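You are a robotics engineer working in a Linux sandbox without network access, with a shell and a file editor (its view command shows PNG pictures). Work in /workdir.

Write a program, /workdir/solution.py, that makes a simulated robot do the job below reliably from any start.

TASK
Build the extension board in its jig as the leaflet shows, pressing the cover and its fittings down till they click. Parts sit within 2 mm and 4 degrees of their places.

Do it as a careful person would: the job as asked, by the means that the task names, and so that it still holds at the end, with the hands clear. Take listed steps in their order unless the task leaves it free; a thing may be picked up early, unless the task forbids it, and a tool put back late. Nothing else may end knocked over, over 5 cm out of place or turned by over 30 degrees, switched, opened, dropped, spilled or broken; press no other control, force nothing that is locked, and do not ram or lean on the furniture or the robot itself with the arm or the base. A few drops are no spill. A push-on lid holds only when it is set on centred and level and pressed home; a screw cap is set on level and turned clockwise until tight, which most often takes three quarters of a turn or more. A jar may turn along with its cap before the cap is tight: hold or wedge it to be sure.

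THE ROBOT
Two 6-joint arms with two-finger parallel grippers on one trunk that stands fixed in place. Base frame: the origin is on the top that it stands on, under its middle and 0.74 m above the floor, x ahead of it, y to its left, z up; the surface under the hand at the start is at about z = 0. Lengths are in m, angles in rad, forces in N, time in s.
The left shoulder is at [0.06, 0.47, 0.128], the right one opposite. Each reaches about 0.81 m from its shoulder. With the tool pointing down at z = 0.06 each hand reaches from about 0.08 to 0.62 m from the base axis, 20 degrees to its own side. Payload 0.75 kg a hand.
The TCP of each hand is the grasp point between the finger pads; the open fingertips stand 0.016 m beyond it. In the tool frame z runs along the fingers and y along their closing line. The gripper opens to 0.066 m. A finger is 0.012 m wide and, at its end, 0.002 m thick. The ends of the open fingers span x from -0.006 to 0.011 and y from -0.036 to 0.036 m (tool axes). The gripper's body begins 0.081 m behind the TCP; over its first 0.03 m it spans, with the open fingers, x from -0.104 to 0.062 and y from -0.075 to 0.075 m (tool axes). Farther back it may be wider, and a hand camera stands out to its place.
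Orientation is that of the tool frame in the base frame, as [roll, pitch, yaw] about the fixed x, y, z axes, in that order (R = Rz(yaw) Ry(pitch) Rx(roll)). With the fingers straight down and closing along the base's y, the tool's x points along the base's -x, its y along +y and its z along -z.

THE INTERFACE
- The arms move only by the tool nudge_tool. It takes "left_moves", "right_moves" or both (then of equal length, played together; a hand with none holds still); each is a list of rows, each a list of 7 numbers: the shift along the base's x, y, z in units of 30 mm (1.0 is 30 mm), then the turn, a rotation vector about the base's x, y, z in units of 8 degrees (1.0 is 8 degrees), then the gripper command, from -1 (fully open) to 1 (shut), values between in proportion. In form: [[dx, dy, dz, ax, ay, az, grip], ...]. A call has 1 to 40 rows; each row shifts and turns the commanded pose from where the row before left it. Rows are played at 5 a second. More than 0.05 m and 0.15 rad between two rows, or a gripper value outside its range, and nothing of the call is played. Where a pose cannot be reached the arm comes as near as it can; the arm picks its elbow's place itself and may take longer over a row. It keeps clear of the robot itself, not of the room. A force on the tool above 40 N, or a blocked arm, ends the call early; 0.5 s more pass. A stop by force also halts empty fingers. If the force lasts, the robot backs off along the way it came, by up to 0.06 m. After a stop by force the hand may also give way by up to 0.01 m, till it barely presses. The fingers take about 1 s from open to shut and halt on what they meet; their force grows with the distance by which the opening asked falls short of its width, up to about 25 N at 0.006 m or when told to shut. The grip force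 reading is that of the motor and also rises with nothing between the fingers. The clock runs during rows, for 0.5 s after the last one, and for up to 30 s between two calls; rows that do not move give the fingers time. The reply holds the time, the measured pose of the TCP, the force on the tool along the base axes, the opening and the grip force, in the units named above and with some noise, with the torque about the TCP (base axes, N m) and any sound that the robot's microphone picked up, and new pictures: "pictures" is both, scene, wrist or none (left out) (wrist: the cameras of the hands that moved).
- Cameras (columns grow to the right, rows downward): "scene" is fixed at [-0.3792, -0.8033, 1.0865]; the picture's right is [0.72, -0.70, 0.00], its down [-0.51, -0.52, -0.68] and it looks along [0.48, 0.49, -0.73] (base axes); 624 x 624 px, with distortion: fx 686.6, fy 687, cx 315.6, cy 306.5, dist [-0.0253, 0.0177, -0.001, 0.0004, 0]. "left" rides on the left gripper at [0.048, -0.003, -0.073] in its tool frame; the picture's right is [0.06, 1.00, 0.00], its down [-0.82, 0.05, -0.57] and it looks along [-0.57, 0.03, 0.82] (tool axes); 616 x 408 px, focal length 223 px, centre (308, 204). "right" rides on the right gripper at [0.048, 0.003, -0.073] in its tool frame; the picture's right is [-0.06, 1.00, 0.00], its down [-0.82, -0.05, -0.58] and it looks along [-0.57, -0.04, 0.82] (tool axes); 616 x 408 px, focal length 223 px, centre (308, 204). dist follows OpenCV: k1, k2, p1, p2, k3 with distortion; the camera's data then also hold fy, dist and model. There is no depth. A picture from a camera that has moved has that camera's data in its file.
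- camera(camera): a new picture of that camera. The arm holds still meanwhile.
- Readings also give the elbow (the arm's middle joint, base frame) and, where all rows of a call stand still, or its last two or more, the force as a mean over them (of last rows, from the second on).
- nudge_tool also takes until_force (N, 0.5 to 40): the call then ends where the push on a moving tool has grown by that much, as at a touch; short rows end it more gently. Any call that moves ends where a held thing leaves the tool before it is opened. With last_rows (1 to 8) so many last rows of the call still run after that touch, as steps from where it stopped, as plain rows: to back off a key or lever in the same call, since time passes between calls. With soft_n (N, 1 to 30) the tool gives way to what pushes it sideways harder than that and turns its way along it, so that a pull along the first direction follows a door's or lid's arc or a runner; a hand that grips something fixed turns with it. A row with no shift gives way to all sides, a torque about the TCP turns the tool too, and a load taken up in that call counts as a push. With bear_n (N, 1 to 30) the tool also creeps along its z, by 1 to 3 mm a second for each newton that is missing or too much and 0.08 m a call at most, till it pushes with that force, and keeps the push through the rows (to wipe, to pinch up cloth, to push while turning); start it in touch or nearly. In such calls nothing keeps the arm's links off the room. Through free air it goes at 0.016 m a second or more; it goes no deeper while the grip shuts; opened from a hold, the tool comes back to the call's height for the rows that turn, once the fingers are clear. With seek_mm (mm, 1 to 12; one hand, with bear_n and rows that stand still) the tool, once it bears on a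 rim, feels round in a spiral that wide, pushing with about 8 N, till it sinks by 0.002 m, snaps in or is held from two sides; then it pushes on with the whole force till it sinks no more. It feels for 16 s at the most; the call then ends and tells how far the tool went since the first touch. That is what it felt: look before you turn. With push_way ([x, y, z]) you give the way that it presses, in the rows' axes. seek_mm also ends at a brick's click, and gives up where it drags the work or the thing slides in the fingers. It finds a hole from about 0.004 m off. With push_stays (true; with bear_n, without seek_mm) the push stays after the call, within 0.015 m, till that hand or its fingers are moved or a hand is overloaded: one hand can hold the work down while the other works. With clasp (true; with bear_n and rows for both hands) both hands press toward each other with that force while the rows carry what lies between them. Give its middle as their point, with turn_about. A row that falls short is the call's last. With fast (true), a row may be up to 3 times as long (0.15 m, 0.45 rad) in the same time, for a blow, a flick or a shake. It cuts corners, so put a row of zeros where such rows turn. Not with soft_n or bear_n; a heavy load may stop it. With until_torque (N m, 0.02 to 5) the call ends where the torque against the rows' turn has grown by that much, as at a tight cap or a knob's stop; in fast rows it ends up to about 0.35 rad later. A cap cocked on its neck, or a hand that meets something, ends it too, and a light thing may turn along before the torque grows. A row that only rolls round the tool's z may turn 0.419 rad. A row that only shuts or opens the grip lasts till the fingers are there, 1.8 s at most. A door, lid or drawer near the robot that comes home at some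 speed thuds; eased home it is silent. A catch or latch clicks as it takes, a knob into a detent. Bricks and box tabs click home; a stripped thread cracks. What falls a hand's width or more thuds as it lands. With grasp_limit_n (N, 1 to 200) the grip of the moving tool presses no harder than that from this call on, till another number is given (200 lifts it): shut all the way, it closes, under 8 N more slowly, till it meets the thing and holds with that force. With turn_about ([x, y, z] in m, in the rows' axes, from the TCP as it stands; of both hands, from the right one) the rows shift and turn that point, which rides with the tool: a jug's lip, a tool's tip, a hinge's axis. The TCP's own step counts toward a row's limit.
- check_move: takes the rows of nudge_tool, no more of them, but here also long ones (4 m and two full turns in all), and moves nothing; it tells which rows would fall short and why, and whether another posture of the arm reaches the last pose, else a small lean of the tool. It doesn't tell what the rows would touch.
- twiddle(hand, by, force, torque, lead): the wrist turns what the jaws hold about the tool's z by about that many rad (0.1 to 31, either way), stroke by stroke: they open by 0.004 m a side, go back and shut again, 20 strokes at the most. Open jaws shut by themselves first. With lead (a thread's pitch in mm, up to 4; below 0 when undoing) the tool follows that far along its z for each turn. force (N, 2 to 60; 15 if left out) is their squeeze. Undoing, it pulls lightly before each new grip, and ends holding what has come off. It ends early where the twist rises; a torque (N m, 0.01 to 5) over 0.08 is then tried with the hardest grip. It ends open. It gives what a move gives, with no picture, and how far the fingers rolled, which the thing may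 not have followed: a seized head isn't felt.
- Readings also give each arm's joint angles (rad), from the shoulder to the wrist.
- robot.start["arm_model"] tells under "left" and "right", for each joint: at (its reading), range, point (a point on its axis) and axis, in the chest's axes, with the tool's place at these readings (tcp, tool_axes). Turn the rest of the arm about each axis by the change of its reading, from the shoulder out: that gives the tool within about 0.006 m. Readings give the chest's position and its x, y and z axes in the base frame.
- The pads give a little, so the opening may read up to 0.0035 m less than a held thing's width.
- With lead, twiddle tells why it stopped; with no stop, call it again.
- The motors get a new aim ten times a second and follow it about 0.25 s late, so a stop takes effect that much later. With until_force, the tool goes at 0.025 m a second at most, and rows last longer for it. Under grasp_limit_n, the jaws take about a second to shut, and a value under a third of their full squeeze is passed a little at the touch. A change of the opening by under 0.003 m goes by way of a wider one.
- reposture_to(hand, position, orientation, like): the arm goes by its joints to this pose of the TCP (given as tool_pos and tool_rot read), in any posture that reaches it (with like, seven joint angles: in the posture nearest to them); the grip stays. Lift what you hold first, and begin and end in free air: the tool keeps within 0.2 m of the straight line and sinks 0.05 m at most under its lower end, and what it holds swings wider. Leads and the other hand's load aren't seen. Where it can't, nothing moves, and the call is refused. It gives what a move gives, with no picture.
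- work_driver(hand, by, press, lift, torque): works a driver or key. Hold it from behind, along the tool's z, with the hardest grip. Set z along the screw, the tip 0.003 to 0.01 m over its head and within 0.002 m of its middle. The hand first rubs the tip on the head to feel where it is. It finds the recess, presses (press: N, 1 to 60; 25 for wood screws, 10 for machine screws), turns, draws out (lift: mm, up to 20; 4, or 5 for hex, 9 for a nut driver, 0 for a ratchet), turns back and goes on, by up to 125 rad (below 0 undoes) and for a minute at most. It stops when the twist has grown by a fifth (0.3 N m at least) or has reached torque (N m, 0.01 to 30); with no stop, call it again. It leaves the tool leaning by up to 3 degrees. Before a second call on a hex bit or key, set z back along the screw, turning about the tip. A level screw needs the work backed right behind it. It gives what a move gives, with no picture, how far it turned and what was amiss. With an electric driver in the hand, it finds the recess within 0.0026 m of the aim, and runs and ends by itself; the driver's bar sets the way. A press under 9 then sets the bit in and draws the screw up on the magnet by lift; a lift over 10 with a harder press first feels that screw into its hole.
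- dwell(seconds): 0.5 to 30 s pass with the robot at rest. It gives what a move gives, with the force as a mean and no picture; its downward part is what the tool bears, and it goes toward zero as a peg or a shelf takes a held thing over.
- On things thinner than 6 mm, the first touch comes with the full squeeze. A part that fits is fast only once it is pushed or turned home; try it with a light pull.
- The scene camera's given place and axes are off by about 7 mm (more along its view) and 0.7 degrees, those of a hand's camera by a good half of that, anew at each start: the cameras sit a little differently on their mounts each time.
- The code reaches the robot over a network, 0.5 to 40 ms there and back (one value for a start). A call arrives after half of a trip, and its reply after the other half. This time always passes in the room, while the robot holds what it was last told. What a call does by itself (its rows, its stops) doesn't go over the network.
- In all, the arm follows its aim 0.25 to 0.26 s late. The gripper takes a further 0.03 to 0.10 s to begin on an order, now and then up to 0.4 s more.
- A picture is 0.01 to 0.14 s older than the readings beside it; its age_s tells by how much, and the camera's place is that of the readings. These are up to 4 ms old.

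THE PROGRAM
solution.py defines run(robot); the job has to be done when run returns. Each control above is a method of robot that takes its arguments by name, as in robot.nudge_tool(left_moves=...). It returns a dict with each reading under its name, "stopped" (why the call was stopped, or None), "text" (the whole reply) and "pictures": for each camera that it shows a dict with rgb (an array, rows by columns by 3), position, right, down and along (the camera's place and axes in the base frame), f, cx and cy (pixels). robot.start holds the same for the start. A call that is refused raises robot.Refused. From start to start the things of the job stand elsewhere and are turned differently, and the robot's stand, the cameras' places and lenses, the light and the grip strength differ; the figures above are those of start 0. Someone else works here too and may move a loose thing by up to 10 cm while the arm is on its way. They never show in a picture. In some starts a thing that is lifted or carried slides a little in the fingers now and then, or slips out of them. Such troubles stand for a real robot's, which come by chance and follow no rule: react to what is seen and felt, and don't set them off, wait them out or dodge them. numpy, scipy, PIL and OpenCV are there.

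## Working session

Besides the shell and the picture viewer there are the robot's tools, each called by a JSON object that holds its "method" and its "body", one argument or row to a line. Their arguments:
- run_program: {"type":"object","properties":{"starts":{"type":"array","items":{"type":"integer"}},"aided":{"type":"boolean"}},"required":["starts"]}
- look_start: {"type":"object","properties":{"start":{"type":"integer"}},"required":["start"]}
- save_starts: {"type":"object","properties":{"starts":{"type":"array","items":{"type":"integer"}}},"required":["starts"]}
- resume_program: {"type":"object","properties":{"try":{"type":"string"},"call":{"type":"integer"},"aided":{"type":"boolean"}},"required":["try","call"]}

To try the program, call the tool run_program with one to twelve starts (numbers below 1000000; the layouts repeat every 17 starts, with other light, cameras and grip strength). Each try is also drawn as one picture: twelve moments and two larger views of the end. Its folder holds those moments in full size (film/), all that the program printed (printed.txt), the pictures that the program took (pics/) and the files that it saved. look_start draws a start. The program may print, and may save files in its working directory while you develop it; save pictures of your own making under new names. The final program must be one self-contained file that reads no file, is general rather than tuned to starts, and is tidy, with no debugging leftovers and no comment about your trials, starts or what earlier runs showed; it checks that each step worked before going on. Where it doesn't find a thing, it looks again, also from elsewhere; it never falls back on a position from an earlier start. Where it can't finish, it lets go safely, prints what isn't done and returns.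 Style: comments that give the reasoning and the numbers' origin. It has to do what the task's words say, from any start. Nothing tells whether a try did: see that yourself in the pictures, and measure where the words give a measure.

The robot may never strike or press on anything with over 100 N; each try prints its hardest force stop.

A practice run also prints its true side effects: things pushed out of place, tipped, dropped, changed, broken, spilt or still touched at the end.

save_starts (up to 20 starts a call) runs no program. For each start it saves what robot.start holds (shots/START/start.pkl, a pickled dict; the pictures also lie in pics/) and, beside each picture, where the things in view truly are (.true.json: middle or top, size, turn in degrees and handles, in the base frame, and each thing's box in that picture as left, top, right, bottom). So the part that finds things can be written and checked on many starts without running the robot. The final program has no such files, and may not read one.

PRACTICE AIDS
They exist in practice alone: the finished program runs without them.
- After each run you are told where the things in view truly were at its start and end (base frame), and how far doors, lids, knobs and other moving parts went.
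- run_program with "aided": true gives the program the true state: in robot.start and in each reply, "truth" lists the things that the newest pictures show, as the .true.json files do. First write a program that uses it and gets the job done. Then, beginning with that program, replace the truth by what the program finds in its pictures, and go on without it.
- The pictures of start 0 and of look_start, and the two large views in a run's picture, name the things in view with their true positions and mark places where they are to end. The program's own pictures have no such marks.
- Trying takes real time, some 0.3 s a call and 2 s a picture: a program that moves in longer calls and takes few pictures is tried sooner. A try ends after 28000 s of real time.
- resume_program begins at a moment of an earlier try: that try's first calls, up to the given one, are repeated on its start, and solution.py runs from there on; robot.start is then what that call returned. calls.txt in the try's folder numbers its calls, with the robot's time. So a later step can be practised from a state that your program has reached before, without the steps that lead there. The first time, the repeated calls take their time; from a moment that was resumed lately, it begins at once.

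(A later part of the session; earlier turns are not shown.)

View /workdir/runs/052_start306/film.png

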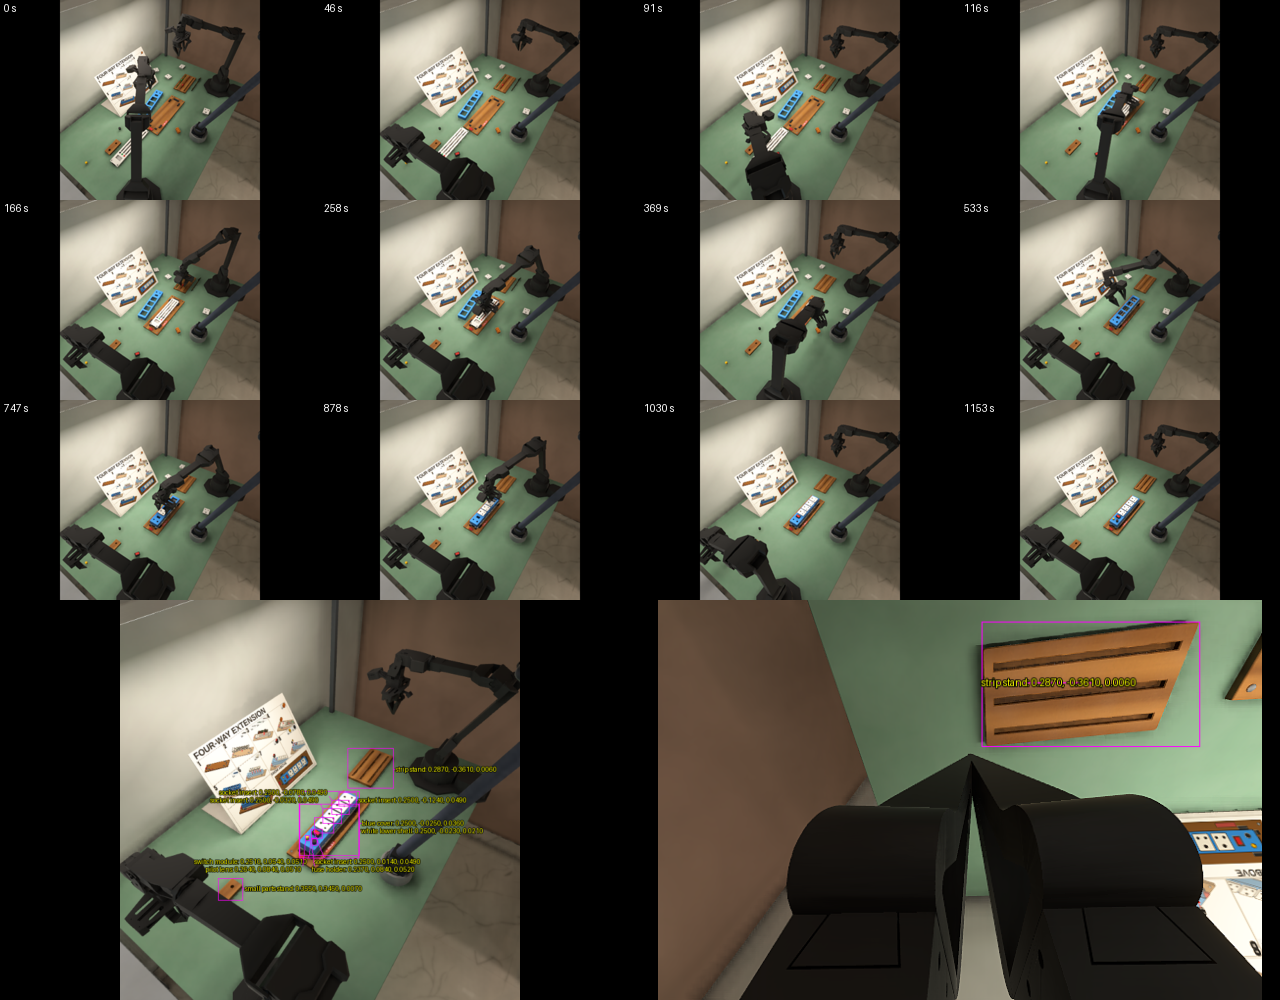

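View /workdir/runs/052_start307/film.png

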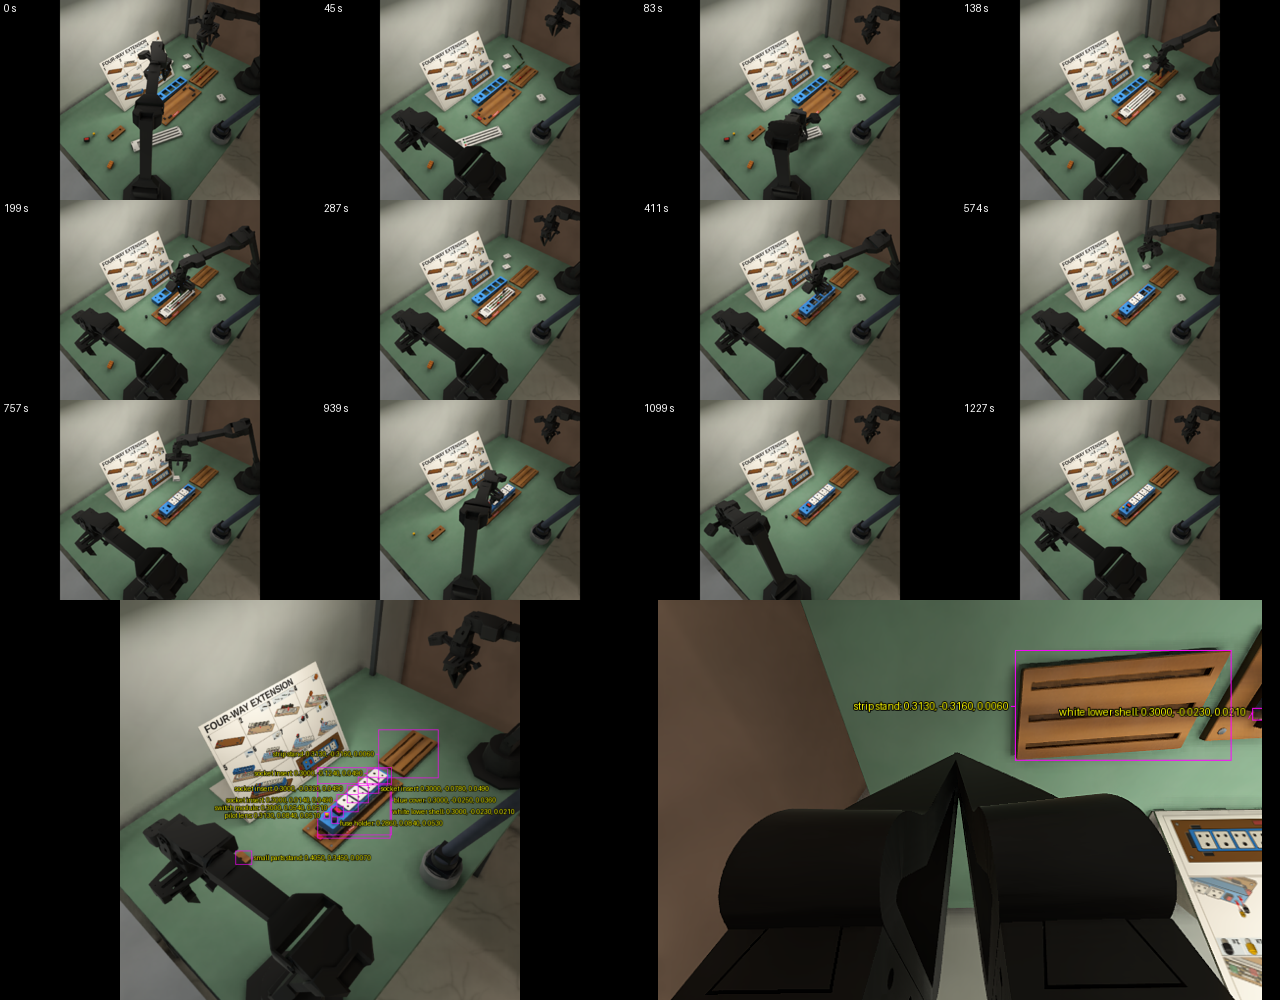

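```bash
cd /workdir && ls runs/052_start307/pics | grep png | tr '\n' ' ' ; echo; cat fin.py; cat endt.py | head -40
```

```text
000_left.png 000_right.png 000_scene.png 001_left.png 002_left.png 003_right.png 005_right.png 009_left.png 011_left.png 014_right.png 015_right.png 017_right.png 019_right.png 023_left.png 024_left.png 026_left.png 037_left.png 038_left.png 040_left.png 060_left.png 064_right.png 065_right.png 073_right.png 074_right.png 075_right.png 086_right.png 088_right.png 089_right.png 096_right.png 097_right.png 099_right.png 115_right.png 118_right.png 119_right.png 127_right.png 128_right.png 129_right.png 136_right.png 139_left.png 140_left.png 145_left.png 146_left.png 148_left.png 160_left.png 161_left.png 162_left.png 163_left.png 164_left.png 167_right.png 168_right.png 175_right.png 176_right.png 177_right.png 193_right.png 204_right.png 205_right.png 213_right.png 215_right.png 217_right.png 235_right.png 237_right.png 238_right.png 246_right.png 247_right.png 248_right.png 260_right.png 271_right.png 272_right.png 278_right.png 279_right.png 283_right.png 284_right.png 286_right.png 293_right.png 294_right.png 295_right.png 312_right.png 326_right.png 327_right.png 328_right.png 329_right.png 331_right.png 332_right.png 333_right.png 334_right.png 335_right.png 336_right.png 338_right.png 340_right.png 341_right.png 342_right.png 343_right.png 350_right.png 352_right.png 359_right.png 360_right.png 363_right.png 364_right.png 370_right.png 371_right.png 372_right.png 379_right.png 390_left.png 391_left.png 392_left.png 397_left.png 398_left.png 399_left.png 408_left.png 409_left.png 421_left.png 422_left.png 424_left.png 425_left.png 428_left.png 429_left.png 430_left.png 431_left.png 437_left.png 438_left.png 447_left.png 448_left.png 450_left.png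 459_left.png 460_left.png 471_left.png 472_left.png 473_left.png 480_left.png 481_left.png 482_left.png 493_left.png 503_left.png 513_left.png 514_left.png 520_left.png 522_left.png 523_left.png 529_left.png 
"""fin.py PREFIX: true state of the inner parts when last seen, relative to nominal; turn of the parts"""
import sys,glob; from rv import *
NOM={'red contact strip':(-16,-30,26),'green contact strip':(0,-30,26),'black contact strip':(16,-30,26),'terminal block':(0,92,24)}
for d in sorted(glob.glob('runs/'+sys.argv[1]+'*')):
    L=dev.load(d[5:]); last={}
    for i,(n,k,r,note) in enumerate(L):
        for t in r.get('truth') or (): last[t['name']]=(i,t)
    if not last: continue
    jig=np.array(last['blue cover'][1]['centre'][:2])*1000; jig=np.array([round(jig[0]/50)*50,round((jig[1]-25)/50)*50+25,0])
    print(d[5:],'  '.join('%s@%d %s y%d t%d'%(n[0],last[n][0],(np.array(last[n][1]['centre'])*1000-jig-NOM[n]).round().astype(int).tolist(),last[n][1]['yaw'],last[n][1]['tilt']) for n in NOM))
"""endt.py PREFIX...: last known tilt and height of each clicked part"""
import sys,glob,os,pickle,numpy as np
for p in sys.argv[1:]:
  for d in sorted(glob.glob(f'runs/{p}*')):
    L=pickle.load(open(d+'/log.pkl','rb')); last={}
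    for n,k,r,note in L:
        for t in r.get('truth') or []:
            if t['name'] in('white lower shell','blue cover','switch module','pilot lens','fuse holder'): last[t['name']]=t
            if t['name']=='socket insert' and .04<t['centre'][2]<.055: last['s%d'%round(t['centre'][1]/.046)]=t
    print(os.path.basename(d),*['%s %.1f/%d'%(t['name'].split()[0][:4],500*(t['centre'][2]+np.mean(t['foot_top_z'])),t['tilt']) for k,t in sorted(last.items())])
```

```bash
cd /workdir && cat > sheet2.py <<'E'
"""sheet2.py RUN FROM TO OUT [cols] [w]: contact sheet of a run's pictures"""
import sys,glob,os,cv2,numpy as np
run,a,b,out=sys.argv[1],int(sys.argv[2]),int(sys.argv[3]),sys.argv[4]
cols=int(sys.argv[5]) if len(sys.argv)>5 else 6; w=int(sys.argv[6]) if len(sys.argv)>6 else 260
fs=[f for f in sorted(glob.glob(f'runs/{run}/pics/*.png')) if a<=int(os.path.basename(f)[:3])<=b]
h=w*408//616; T=[]
for f in fs:
    im=cv2.resize(cv2.imread(f),(w,h),interpolation=cv2.INTER_AREA); cv2.putText(im,os.path.basename(f)[:5],(3,14),0,.5,(0,255,255),1); T.append(im)
while len(T)%cols: T.append(np.zeros_like(T[0]))
cv2.imwrite(out,np.vstack([np.hstack(T[i:i+cols]) for i in range(0,len(T),cols)]))
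E
python sheet2.py 052_start307 260 380 /tmp/a.png 6 260; python sheet2.py 052_start307 390 600 /tmp/b.png 6 260
```

```text
(no output)
```

View /tmp/a.png

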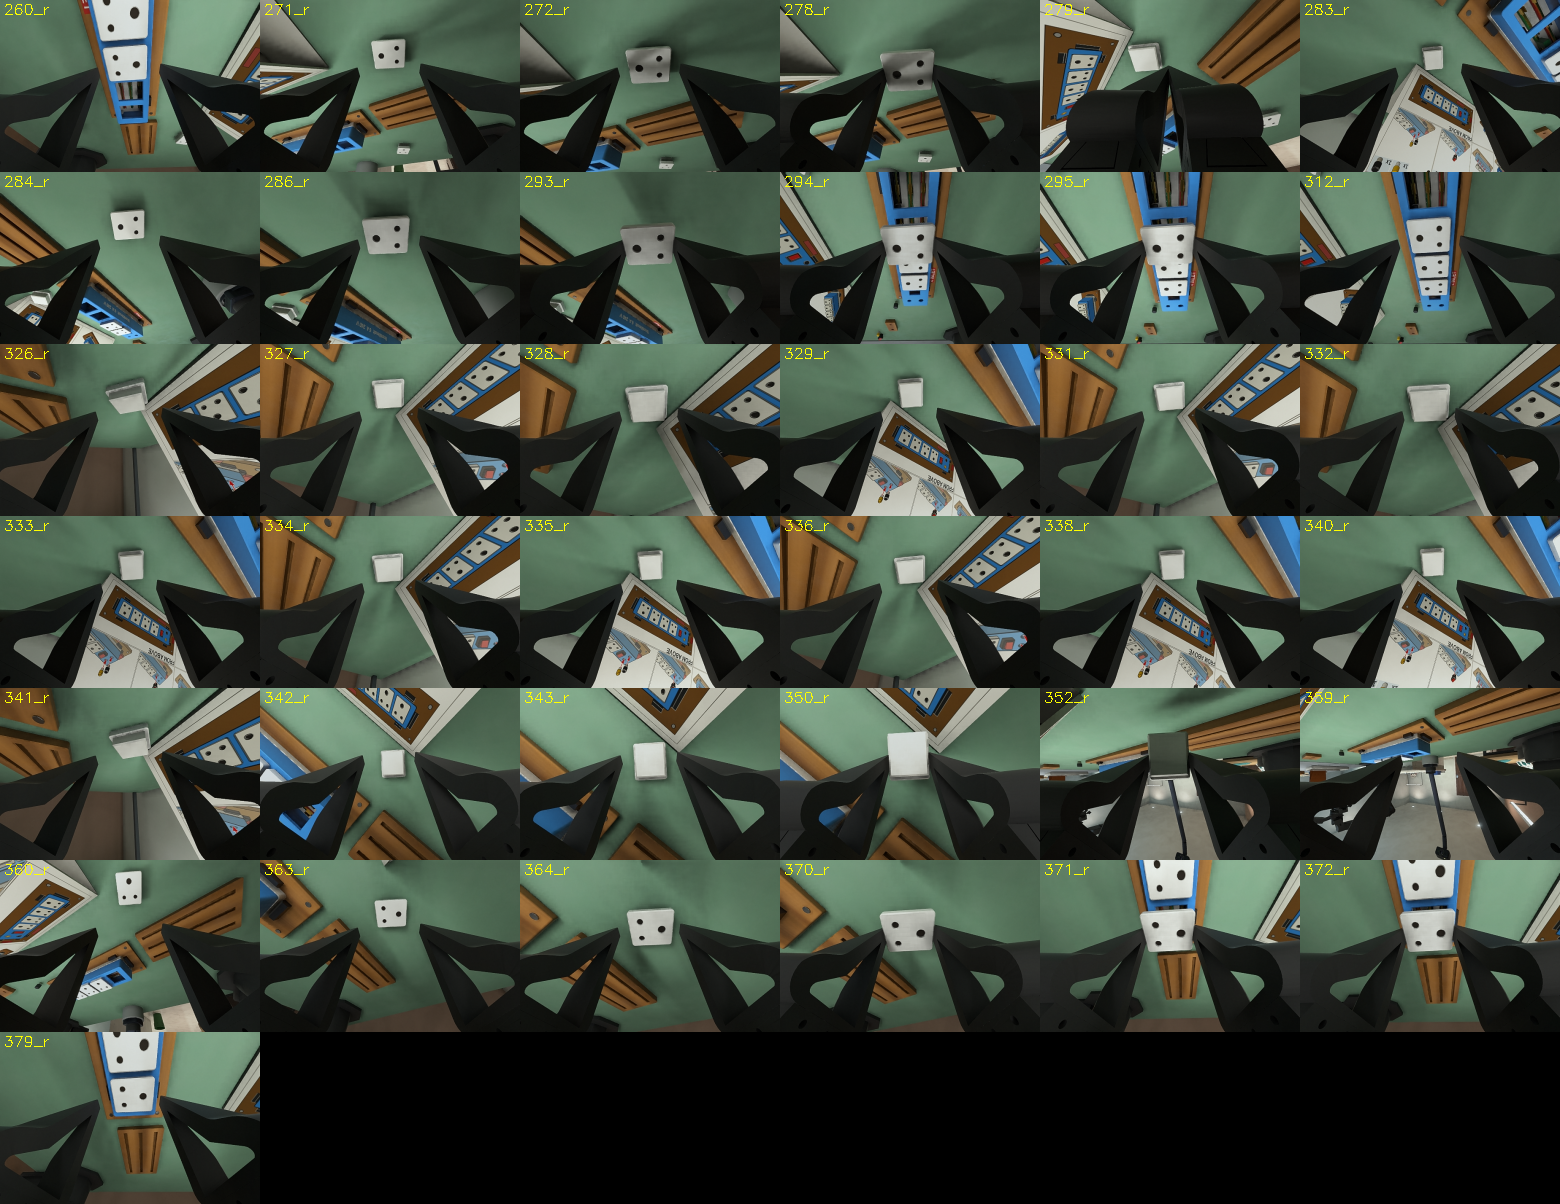

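View /tmp/b.png

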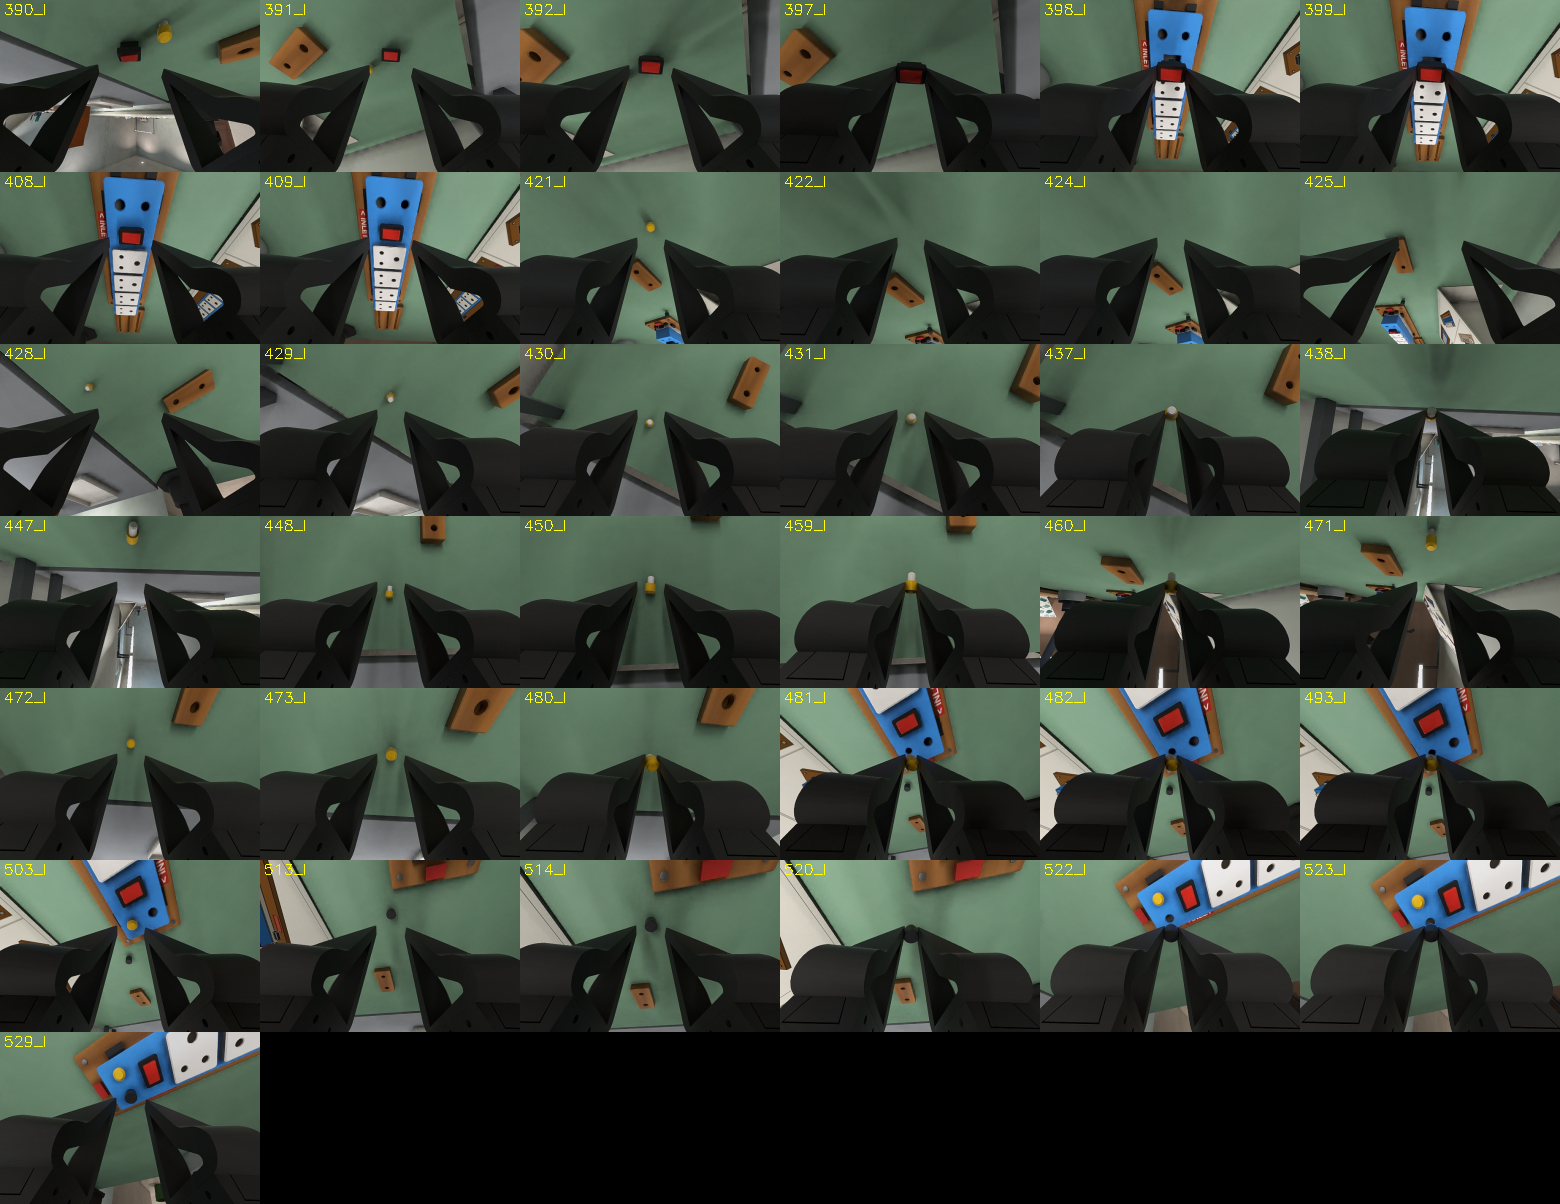

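```bash
cd /workdir && for s in 300 301 302 303 304 305 306 308 309; do echo "$s: $(ls runs/052_start$s/pics | grep png | sed 's/.png//; s/_left/l/; s/_right/r/; s/_scene/s/' | tr '\n' ' ')"; done | cut -c1-700; python sheet2.py 052_start306 55 330 /tmp/a.png 8 200;  python sheet2.py 052_start306 331 700 /tmp/b.png 8 200
```

```text
300: 000l 000r 000s 001l 002l 003r 005r 009l 011l 014r 015r 017r 019r 023l 024l 026l 029r 030r 032r 034r 037l 039l 048l 049l 051l 069l 072r 074r 082r 083r 084r 098r 099r 100r 106r 107r 109r 120r 123r 124r 132r 133r 134r 144r 147l 148l 153l 154l 156l 168l 169l 170l 171l 172l 173l 175l 188l 189l 190l 191l 192l 193l 195l 201l 202l 203l 221l 223l 224l 230l 231l 232l 245l 262r 263r 269r 270r 271r 283r 292r 293r 300r 301r 302r 314r 323r 324r 331r 332r 334r 343r 350r 353l 354l 363l 364l 365l 377l 378l 393l 394l 401l 402l 403l 413l 423l 424l 431l 432l 433l 444l 
301: 000l 000r 000s 001l 002l 004r 005r 009l 011l 014r 015r 018l 020l 028l 029l 031l 047l 051r 052r 062r 064r 066r 081r 082r 083r 091r 092r 093r 105r 106r 107r 113r 114r 116r 125r 128l 129l 136l 137l 138l 148l 149l 150l 152l 153l 155r 157r 164r 165r 167r 174r 184r 185r 191r 193r 194r 203r 213r 214r 220r 221r 223r 232r 241r 242r 248r 249r 251r 263r 272r 273r 279r 280r 281r 292r 301r 303l 304l 311l 313l 314l 326l 327l 342l 343l 351l 352l 353l 362l 371l 373l 383l 384l 385l 396l 
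302: 000l 000r 000s 001l 002l 004r 005r 009l 011l 014r 015r 017r 019r 023l 024l 026l 027l 029l 032r 035l 036l 045l 047l 048l 062l 065r 066r 074r 076r 077r 090r 091r 093r 101r 102r 103r 120r 121r 122r 130r 131r 133r 149r 152l 153l 160l 161l 162l 174l 175l 177l 178l 179l 180l 182l 194l 195l 196l 209l 211r 213r 215r 216r 224r 225r 227r 239r 254r 255r 265r 266r 267r 277r 286r 287r 293r 294r 295r 307r 316r 317r 322r 323r 325r 331r 340l 341l 343l 350l 351l 352l 367l 368l 386l 387l 393l 394l 395l 404l 415l 416l 421l 422l 423l 431l 
303: 000l 000r 000s 001l 002l 004r 005r 009l 011l 014r 015r 017r 019r 023l 024l 026l 028l 030l 032l 041l 046l 048l 049l 058l 060l 061l 075l 078r 079r 086r 087r 089r 098r 099r 101r 106r 107r 109r 120r 121r 122r 128r 129r 131r 148r 151l 152l 158l 160l 161l 170l 173l 174l 175l 176l 177l 178l 186l 187l 188l 197l 210r 211r 218r 220r 221r 235r 247r 248r 255r 256r 257r 266r 276r 277r 282r 283r 284r 293r 301r 302r 308r 309r 310r 318r 328r 330l 331l 338l 339l 340l 347l 348l 359l 360l 366l 367l 368l 375l 385l 386l 391l 392l 393l 400l 
304: 000l 000r 000s 001l 002l 004r 005r 009l 011l 014r 015r 017r 019r 021r 024l 025l 027l 036l 040l 041l 062l 065r 066r 072r 073r 075r 092r 094r 095r 101r 102r 103r 119r 120r 122r 128r 129r 131r 144r 147l 148l 153l 155l 156l 168l 169l 171l 172l 174l 176r 177r 185r 186r 187r 195r 205r 206r 211r 213r 215r 223r 235r 236r 241r 243r 244r 251r 261r 262r 268r 269r 271r 285r 297r 298r 304r 305r 306r 316r 326l 327l 328l 334l 335l 336l 346l 347l 358l 359l 365l 366l 367l 374l 384l 386l 393l 395l 396l 401l 
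305: 000l 000r 000s 001l 002l 004r 005r 009l 011l 012l 014l 017r 018r 020r 022r 023r 026l 028l 029l 039l 040l 042l 053l 057r 058r 066r 067r 069r 080r 082r 083r 089r 090r 092r 103r 105r 106r 114r 115r 117r 129r 132l 133l 134l 135l 141l 144l 145l 158l 159l 161l 162l 164l 165l 167l 175l 177l 178l 186l 197r 198r 204r 206r 207r 221r 236r 237r 243r 246r 247r 258r 270r 272r 273r 274r 281r 282r 283r 292r 300r 301r 308r 309r 310r 316r 326l 327l 328l 334l 335l 336l 344l 345l 355l 356l 362l 363l 365l 370l 379l 380l 386l 387l 388l 393l 
306: 000l 000r 000s 001l 002l 004r 005r 009l 011l 014r 015r 017r 020l 022l 023l 027r 028r 030r 033l 035l 045l 047l 048l 068l 071r 073r 081r 082r 084r 099r 111r 122r 123r 125r 130r 131r 133r 141r 143r 144r 150r 151r 152r 163r 165l 167l 172l 173l 174l 186l 189l 190l 191l 192l 194r 196r 202r 203r 205r 221r 233r 234r 236r 238r 240r 241r 243r 250r 251r 262r 263r 264r 265r 266r 267r 269r 277r 278r 279r 289r 302r 304r 309r 310r 311r 320r 331r 332r 340r 341r 342r 349r 360r 361r 366r 367r 368r 378r 393r 394r 399r 400r 401r 414r 424l 425l 426l 431l 433l 434l 444l 445l 456l 458l 464l 465l 466l 477l 488l 489l 498l 499l 500l 513l 
308: 000l 000r 000s 001l 002l 004r 005r 010l 011l 014r 016r 017r 019r 023l 024l 026l 034l 035l 037l 049l 053r 054r 062r 063r 065r 080r 082r 083r 092r 093r 094r 108r 110r 111r 117r 118r 119r 135r 138l 139l 145l 146l 148l 160l 161l 162l 164l 165l 168r 169r 178r 179r 180r 190r 200l 201l 206l 207l 209l 216l 227r 228r 235r 236r 237r 245r 257r 258r 267r 268r 269r 280r 288r 289r 296r 297r 298r 311r 320l 321l 323l 329l 330l 331l 339l 341l 350l 351l 356l 357l 358l 366l 375l 376l 377l 378l 381l 382l 383l 384l 390l 391l 392l 398l 
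309: 000l 000r 000s 001l 002l 003r 005r 009l 011l 014r 015r 017r 020l 021l 023l 024l 033l 034l 036l 058l 062r 063r 069r 070r 072r 080r 081r 083r 089r 090r 091r 105r 107r 108r 116r 117r 119r 132r 135l 136l 145l 146l 147l 158l 160l 161l 162l 165l 167r 168r 176r 177r 178r 193r 205r 206r 212r 213r 214r 230r 239r 240r 248r 249r 250r 262r 272r 273r 280r 281r 282r 294r 302r 303r 310r 311r 312r 319r 332l 333l 334l 341l 342l 343l 352l 353l 363l 364l 369l 370l 371l 377l 387l 388l 394l 395l 396l 403l 
```

View /tmp/a.png

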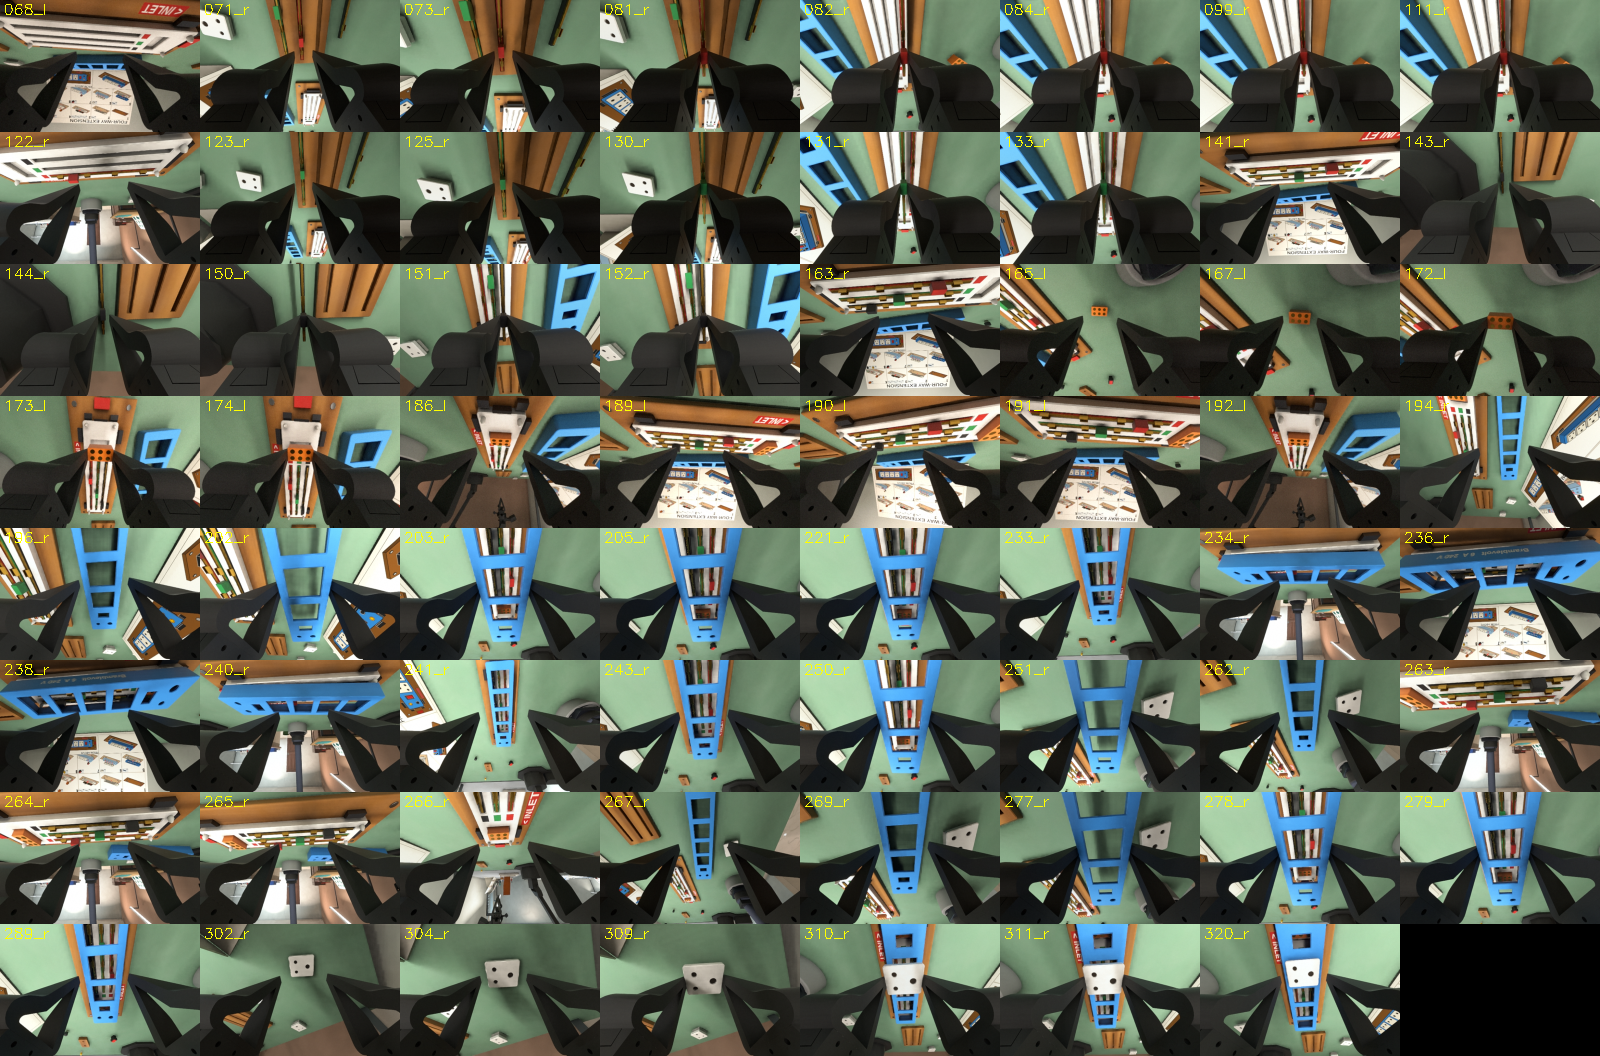

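View /tmp/b.png

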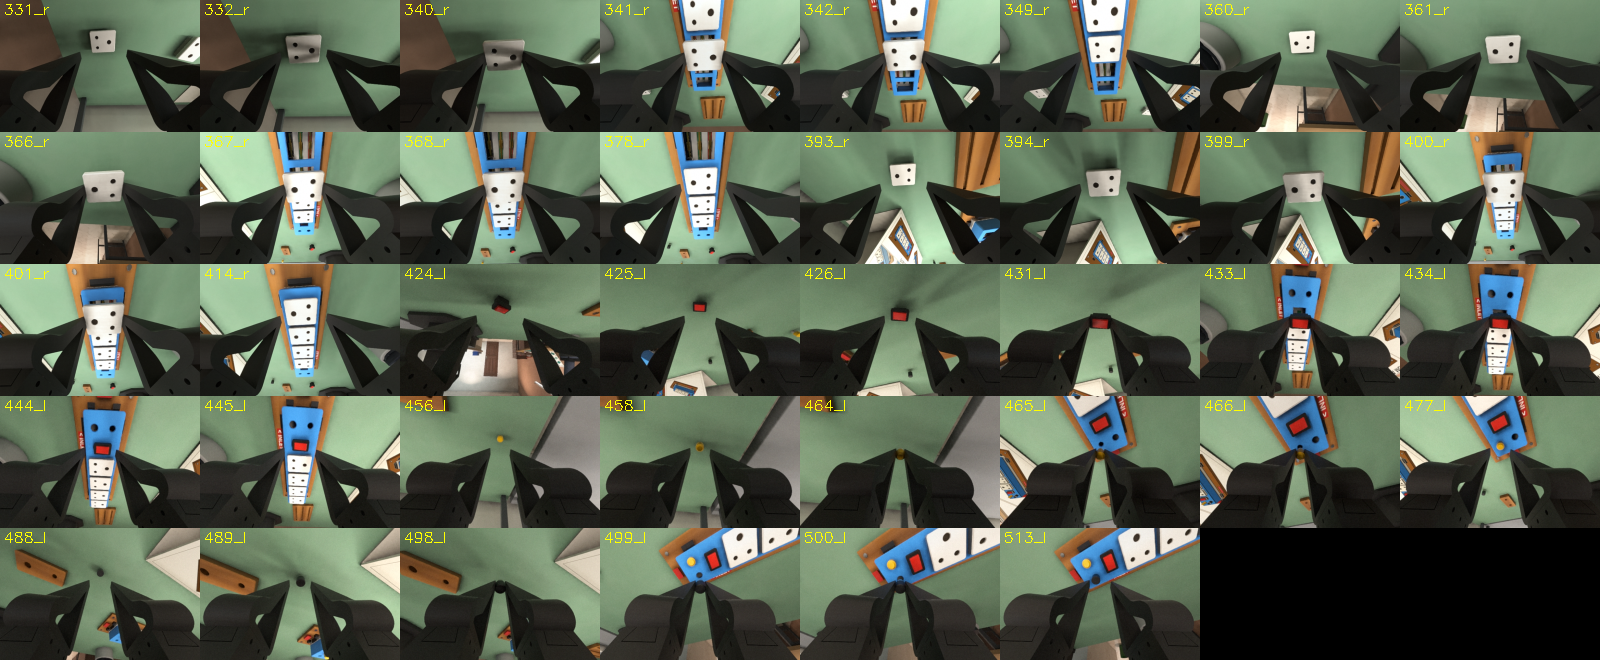

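```bash
cd /workdir && wc -l src/*.py && sed -n 1,330p src/k_job.py
```

```text
    85 src/a_geom.py
    85 src/b_mesh.py
   201 src/c_models.py
   257 src/d_vision.py
    38 src/e_kinematics.py
   229 src/f_arm.py
    72 src/g_calibration.py
   312 src/h_room.py
   211 src/i_search.py
   359 src/j_lookout.py
   517 src/k_job.py
  2366 total
from j_lookout import *
#<
# ---------------------------------------------------------------------------------------------
# The job
# ---------------------------------------------------------------------------------------------

CELLS = np.stack(np.meshgrid(np.arange(-10, 670, 25), np.arange(-725, 740, 25), [10.0]), -1).reshape(-1, 3)
WORKABLE = 40  # a transfer that costs more would come within a millimetre or so of something


class Job:
    def __init__(self, robot):
        self.arms, self.room = [Arm(robot, hand) for hand in ("left", "right")], Room()
        self.lookout, self.active = Lookout(self.arms, self.room), None
        self.unseen = np.ones(len(CELLS))  # how much each cell of the table is worth another look
        self.mishandled = 0                # parts taken but not seated since the last inspection
        self.latest = {}                   # each arm's last picture with nothing in its hand
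        self.phase = 'start'  #dev

    # Getting about ---------------------------------------------------------------------------

    def travel(self, arm, goal, picture=False):
        if self.active not in (None, arm):
            self.park(self.active)
        self.active = arm
        points, skip = hand_points(arm.gap if arm.held else max(arm.gap, arm.opening)), []
        if arm.held:
            thing, in_tool = arm.held
            # It may pivot between the pads on the way, and the end of a long part then hangs low.
            load, skip = carry(in_tool, load_points(thing.kind)) - FINGERTIP, [thing]
            points = np.vstack([points] + [load @ rot(Y * angle * DEG) + FINGERTIP for angle in (-16, 0, 16)])
        arm.follow(plan_way(arm, arm.within_reach(goal), self.room.obstacles(skip), points), picture)

    def park(self, arm):
        """Straight ahead of its own base, an arm is clear of the other one and of the leaflet."""
        self.travel(arm, pose((290, 480 * arm.side, 200), DOWN))
        self.active = None

    def rise(self, arm, height, picture=False):
        arm.move(arm.within_reach(raised(arm.tool, height)), picture=picture)

    # Looking ---------------------------------------------------------------------------------

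    def coverage(self, camera, view):
        """How well each cell shows from there, with the gripper in the picture as in `view`."""
        uv = view.project(carry(inv(camera), CELLS))
        shown = np.mean([view.shows(uv + step) for step in ((0, 25), (0, -25), (25, 0), (-25, 0))], 0)
        return shown ** 2 * command(camera, CELLS) ** 2

    def look(self, arm, target=None):
        view = self.latest[arm] = arm.view()
        self.lookout.observe(view, target)
        self.unseen *= 1 - 0.8 * self.coverage(view.camera, view)
        return view

    def explore(self):
        """Takes the picture that shows most of what has been seen least."""
        self.phase = 'explore'  #dev
        obstacles, options = self.room.obstacles(), []
        self.unseen *= self.room.holds(CELLS)
        # Till the leaflet is found, the hands stay farther back than they started.
        front = 600 if self.room.loose(LEAFLET) else 280
        for arm, waist, radius, yaw in itertools.product(
                self.arms, range(-90, 31, 15), (230, 330, 430), range(0, 360, 45)):
            place = arm.shoulder * [1, 1, 0] + rot(Z * waist * DEG * arm.side) @ [radius, 0, 230]
            T = pose(place, rot(Z * yaw * DEG) @ DOWN)
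            if place[0] < front and place[1] * arm.side > 60 and arm.spare(T) > 0.1:
                worth = self.unseen @ self.coverage(T @ arm.mount, self.latest[arm])
                options.append((worth * (1 if arm is self.active else 0.6), arm, T))
        for _, arm, T in sorted(options, key=lambda option: -option[0]):
            if obstacles.gaps(carry(T, hand_points(WIDEST))).min() > NEAR - 1:
                self.travel(arm, T, picture=True)
                self.look(arm)
                return

    def look_down(self, arm, place, height, yaw):
        """Brings the hand over a place, turned as nearly as can be by `yaw`, and returns its arm."""
        obstacles = self.room.obstacles()
        for turn in sorted(np.arange(-5, 7) * 30 * DEG, key=abs):
            T = pose(np.r_[place[:2], height], rot(Z * (yaw + turn)) @ DOWN) @ pose(-15 * X)
            T = arm.within_reach(T)
            if arm.spare(T) > 0.05 and obstacles.gaps(carry(T, hand_points(WIDEST))).min() > 12:
                self.travel(arm, T, picture=True)
                break
        return arm

    def look_across(self, T, kind, avoid=None):
        """Goes where the camera best shows the height of both ends of a part, and returns that arm.

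        With `avoid`, the camera comes to stand at least 80 mm from that place.
        """
        half = (kind.mesh.high - kind.mesh.low) / 2
        axis = np.eye(3)[half[:2].argmax()]
        ends = carry(T, (kind.mesh.high + kind.mesh.low) / 2 + np.outer([-1, 1], axis * half))
        along, obstacles, options = (ends[1] - ends[0]) / np.linalg.norm(ends[1] - ends[0]), self.room.obstacles(), []
        for arm, yaw, lean, distance in itertools.product(self.arms, range(0, 360, 15), (0, 12, 24, 36), (125, 150, 190, 240)):
            # The part is to show in the upper half of the picture, which the fingers leave free.
            turn = pose(turn=rot(Z * yaw * DEG) @ DOWN @ rot(-Y * lean * DEG))
            tool = pose(ends.mean(0) - carry(turn @ arm.mount, distance * np.array([0, -0.33, 0.94]))) @ turn
            camera, view = tool @ arm.mount, self.latest[arm]
            uv, higher, farther = (view.project(carry(inv(camera), ends + step)) for step in (0, Z, along))
            a, b = higher - uv, farther - uv
            worth = (np.abs(a[:, 0] * b[:, 1] - a[:, 1] * b[:, 0]) / np.linalg.norm(b, axis=1)).min()  # px for each mm
            if ((np.abs(uv - [308, 90]) < [270, 75]).all()
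                    and (avoid is None or np.linalg.norm(camera[:3, 3] - avoid) > 80)):
                options.append((worth * (1 if arm is self.active else 0.6), arm, tool))
        for _, arm, tool in sorted(options, key=lambda option: -option[0]):
            points = carry(tool, hand_points(WIDEST))
            if (arm.spare(tool) > 0.12 and arm.spare(raised(tool, 30)) > 0.05 and points[:, 2].min() > CRUISE - 5
                    and obstacles.gaps(points).min() > NEAR - 3):
                arm.opening = WIDEST
                self.travel(arm, tool, picture=True)
                return arm
        return self.look_down(self.active, T[:3, 3], 140, 0)

    def hunt(self, kind, T):
        """Looks closely for a missing part round a pose, from up to three sides."""
        # It may have been moved by up to 100 mm from there, or have fallen and bounced.
        distance = np.linalg.norm((CELLS - T[:3, 3])[:, :2], axis=1)
        self.unseen = np.maximum(self.unseen, 0.02 + 5 * np.exp(-0.5 * (distance / 80) ** 2))
        arm = min(self.arms, key=lambda arm: np.linalg.norm(arm.shoulder - T[:3, 3]) - 100 * (arm is self.active))
        for height, turn in ((110, QUARTER), (130, 0), (170, -QUARTER)):
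            if self.lacking([kind]):
                self.phase = 'hunt'  #dev
                arm.opening = WIDEST
                self.look(self.look_down(arm, T[:3, 3], height + kind.radius / 2, yaw_of(T) + turn))

    def find(self, kind):
        """The loose parts of a kind. A missing one is sought where it was, in its rack, then all over."""
        if kind in self.lookout.gone:
            self.hunt(kind, self.lookout.gone.pop(kind))
        for rack in self.room.loose(RACKS.get(kind)):
            self.hunt(kind, rack.T)
        for looks in range(25):
            things = sorted(self.room.loose(kind), key=lambda thing: -thing.merit)[:COUNTS[kind]]
            if things and (looks > 8 or not self.lacking([kind])):
                return things
            if looks == 2:
                self.lookout.fallen.add(kind)
            self.explore()
        raise Setback(f"the {kind.name} cannot be found")

    def lacking(self, kinds):
        return [kind for kind in kinds if sum(thing.kind is kind for thing in self.room.things) < COUNTS[kind]]

    def survey(self):
        for arm in self.arms:
            self.lookout.see_fingers(arm)
            self.look(arm)
            for opening in (40, 14):
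                arm.grip(opening, picture=True)
                self.lookout.see_fingers(arm)
            self.latest[arm] = arm.view()
        for arm in self.arms:
            self.park(arm)
        for _ in range(20):
            if not self.lacking([JIG, LEAFLET]):
                break
            self.explore()
        else:
            raise Setback("the jig or the leaflet cannot be found")
        jig = self.lookout.jig
        self.room.things = [thing for thing in self.room.things
                            if not thing.kind.grips or self.room.holds(thing.T[None, :3, 3])]
        for arm in self.arms:
            # Close views of the jig from two sides tie both arms to it.
            self.phase = 'jig'  #dev
            for aside, height, yaw in ((150, 190, 20), (130, 140, 70)):
                T = pose(jig.T[:3, 3] + [-20, aside * arm.side, height], rot(-Z * yaw * DEG * arm.side) @ DOWN)
                self.travel(arm, T, picture=True)
                self.look(arm)
        self.lookout.tied = True
        for _ in range(16):
            if not self.lacking([kind for kind, _ in STEPS]):
                break
            self.explore()

    # Picking up ------------------------------------------------------------------------------

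    def plan(self, thing, place, kept=None):
        """A transfer to its place if that can be done; else to a free spot, upright if possible."""
        kind, obstacles, best = thing.kind, self.room.obstacles([thing]), NO_TRANSFER
        if thing.rest.upright and place is not None:
            seats = [self.lookout.board @ place @ turn for turn in kind.symmetries]
            best = plan_transfer(self.arms, thing, seats, obstacles, kept)
        sides = [rest for rest in rests_of(kind) if rest.sideways and not thing.rest.upright]
        for rests, turns in ((rests_of(kind)[:1], kind.symmetries[:1]), (sides, kind.symmetries)):
            if best.cost > WORKABLE:
                spots = [T @ turn for rest in rests for T in self.room.free_spots(thing, rest) for turn in turns]
                other = plan_transfer(self.arms, thing, spots, obstacles, kept)
                best = other if other.cost < best.cost / 2 else best
        return best

    def on_board(self, thing):
        return self.room.height(thing.T[None, :3, 3], thing.kind)[0] > SHELL_TOP - 2

    def choose(self, kind, place):
        things = self.find(kind)

        def urgency(thing):
            """One that lies on the board is in the way of the others. Else the most awkward goes
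            first, while there is most room round its place."""
            if self.on_board(thing):
                return 1000 - np.linalg.norm((thing.T - self.lookout.board @ place)[:3, 3])
            cost = self.plan(thing, place).cost
            return cost if cost < WORKABLE else -min(cost, 1e9)

        return max(things, key=urgency) if len(things) > 1 else things[0]

    def approach(self, thing, place):
        """Looks at a thing from above, then from close by, planning anew after each picture."""
        kind, plan, view, sent, wary = thing.kind, None, None, None, True
        if thing.doubt is not None or kind is SWITCH:  # a tilt, also the rocker's, shows only from the side
            self.phase = 'side'  #dev
            self.look(self.look_across(thing.T, kind), thing)
        for _ in range(10):
            if thing not in self.room.things:
                raise Setback(f"the {kind.name} is not where it was")
            plan = self.plan(thing, place, plan)
            if plan.cost > (10 * WORKABLE if view else np.finfo(float).max):
                self.lookout.forget(thing)
                raise Setback(f"the {kind.name} cannot be taken where it lies")
            arm, T = plan.arm, plan.tool
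            trace('plan', kind.name, arm.hand, plan.cost, plan.opening, thing.T[:3, 3], tw(inv(pose(turn=DOWN)) @ plan.grasp.tool), plan.target[:3, 3])  #dev
            if (T @ arm.mount)[2, 2] > -0.5:  # the camera would look along the table
                T = pose(carry(T, FINGERTIP), rot(Z * yaw_of(T @ pose(turn=DOWN))) @ DOWN) @ pose(-FINGERTIP)
            obstacles, points = self.room.obstacles(), hand_points(plan.opening)
            close = max((arm.within_reach(raised(T, headroom(thing, T) + height)) for height in range(8, 80, 10)),
                        key=lambda station: min(obstacles.gaps(carry(station, points)).min(), 3))
            # The camera looks back past the fingers, so a long part shows whole only from ahead.
            high = arm.within_reach(raised(close, 42) if kind.radius < 100 else raised(close, 90) @ pose(60 * X))
            if arm.spare(high) < 0 or obstacles.gaps(carry(high, points)).min() < 8:
                high = arm.within_reach(raised(close, 42))
            is_high, is_close = (view and view.arm is arm and (apart(station, sent) < [18, 10 * DEG]).all()
                                 for station in (high, close))
            if is_close and (thing.confirmed[0] is view or not wary):
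                return plan
            wary = wary and not is_close  # what the close picture does not confirm is looked at once more
            self.phase = 'close' if is_high else 'hover'  #dev
            arm.opening, sent = plan.opening, close if is_high else high
            if is_high:
                arm.move(close, picture=True)
            else:
                self.travel(arm, high, picture=True)
            view = self.look(arm, thing)
            if not is_high and thing.confirmed[0] is not view and thing in self.room.things:
                self.lookout.forget(thing)
        raise Setback(f"the pictures disagree about the {kind.name}")

    def pick(self, thing, plan):
        kind, arm, grasp, goal = thing.kind, plan.arm, plan.grasp, plan.tool
        above = headroom(thing, goal)
        self.phase = 'descend'  #dev
        arm.opening = plan.opening
        if apart(arm.tool, goal)[1] > 12 * DEG:
            self.travel(arm, raised(goal, above + 25))
        arm.home_in(raised(goal, above + 4), 1, FINGERTIP)
        if arm.lower((arm.tool - goal)[2, 3], 8) > 3.5:
            raise Setback(f"the fingers do not get down beside the {kind.name}")
        arm.grip(0)
        trace('grasp', arm.gap, tw(inv(goal) @ arm.tool), truth_of(thing, arm.reply))  #dev
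        if abs(arm.gap + 1 - grasp.width) > 2.5:  # the pads give by about 1 mm
            self.lookout.fallen.add(kind)
            raise Setback(f"the {kind.name} is not between the fingers")
        # The pads centre the part and lay it flat between them; the rest of the miss remains.
        tips = pose(FINGERTIP)
        miss = to_twist(inv(arm.tool @ tips) @ goal @ tips) * [1, 0, 1, 0, 1, 0]
        arm.held, arm.width = (thing, tips @ from_twist(miss) @ inv(grasp.tool @ tips)), arm.gap
        arm.anchor, thing.sighting, thing.distance = inv(arm.mount) @ arm.held[1], None, np.inf
        self.phase = 'lift'  #dev
        self.rise(arm, 35, picture=True)
        self.lookout.see_in_hand(arm)

    # Putting down ----------------------------------------------------------------------------

    def let_go(self, arm):
        self.phase = 'open'  #dev
        obstacles = self.room.obstacles(arm.held[:1] if arm.held else ())
        arm.opening, arm.held = arm.gap, None
        arm.grip(obstacles.opening(arm.tool, round(arm.gap + 1))[1])

    def set_down(self, arm, target=None):
        """Puts the held part on the table, at `target` or at a free spot, to be taken afresh."""
        self.phase = 'aside'  #dev
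        thing, in_tool = arm.held
        obstacles = self.room.obstacles([thing])
        if target is None:
            spots = self.room.free_spots(thing, thing.rest)
            costs = [strain(arm, T @ inv(in_tool)) + obstacles.crowding(carry(T @ inv(in_tool), hand_points(arm.gap + 8)))
                     + np.linalg.norm((T - thing.T)[:2, 3]) / 200 for T in spots]
            if min(costs, default=np.inf) == np.inf:
                raise Setback(f"there is no free spot for the {thing.kind.name}")
            target = spots[np.argmin(costs)]
        self.travel(arm, raised(target, 30) @ inv(in_tool), picture=True)
        self.lookout.see_in_hand(arm)
        goal = target @ inv(arm.held[1])
        arm.home_in(raised(goal, 7), 2.5)
        arm.lower((arm.tool - goal)[2, 3] + 0.5)
        self.let_go(arm)
        thing.rest, turn = max(itertools.product(rests_of(thing.kind), thing.kind.symmetries),
                               key=lambda pair: pair[0].T[2, :3] @ (target @ pair[1])[2, :3])
        x, y, _, yaw = thing.rest.place(thing.T @ turn)
        thing.T, thing.doubt, thing.lead = flat(x, y, 0, yaw) @ thing.rest.T, None, 0
        thing.distance = 300
        self.lookout.fallen.add(thing.kind)
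        self.rise(arm, headroom(thing, arm.tool) + 25)

    def insert(self, arm, place):
        """Lowers the held part into its place, to just short of its catch if it has one."""
        thing, lookout = arm.held[0], self.lookout
        kind = thing.kind

        def over(height):
            return lookout.board @ raised(place, height) @ inv(arm.held[1])

        def offset():
            return (inv(lookout.board @ place) @ thing.T)[:3, 3]

        def inside():
            return latched(arm.heard) or offset()[2] < kind.proud and np.hypot(*offset()[:2]) < 4

        def take_aim(pushed=False):
            lookout.see_in_hand(arm, pushed)
            lookout.register(arm.view())

        self.phase = 'carry'  #dev
        self.travel(arm, over(kind.depth + 25), picture=True)
        take_aim()
        for attempt in range(3):
            self.phase = 'near'  #dev
```

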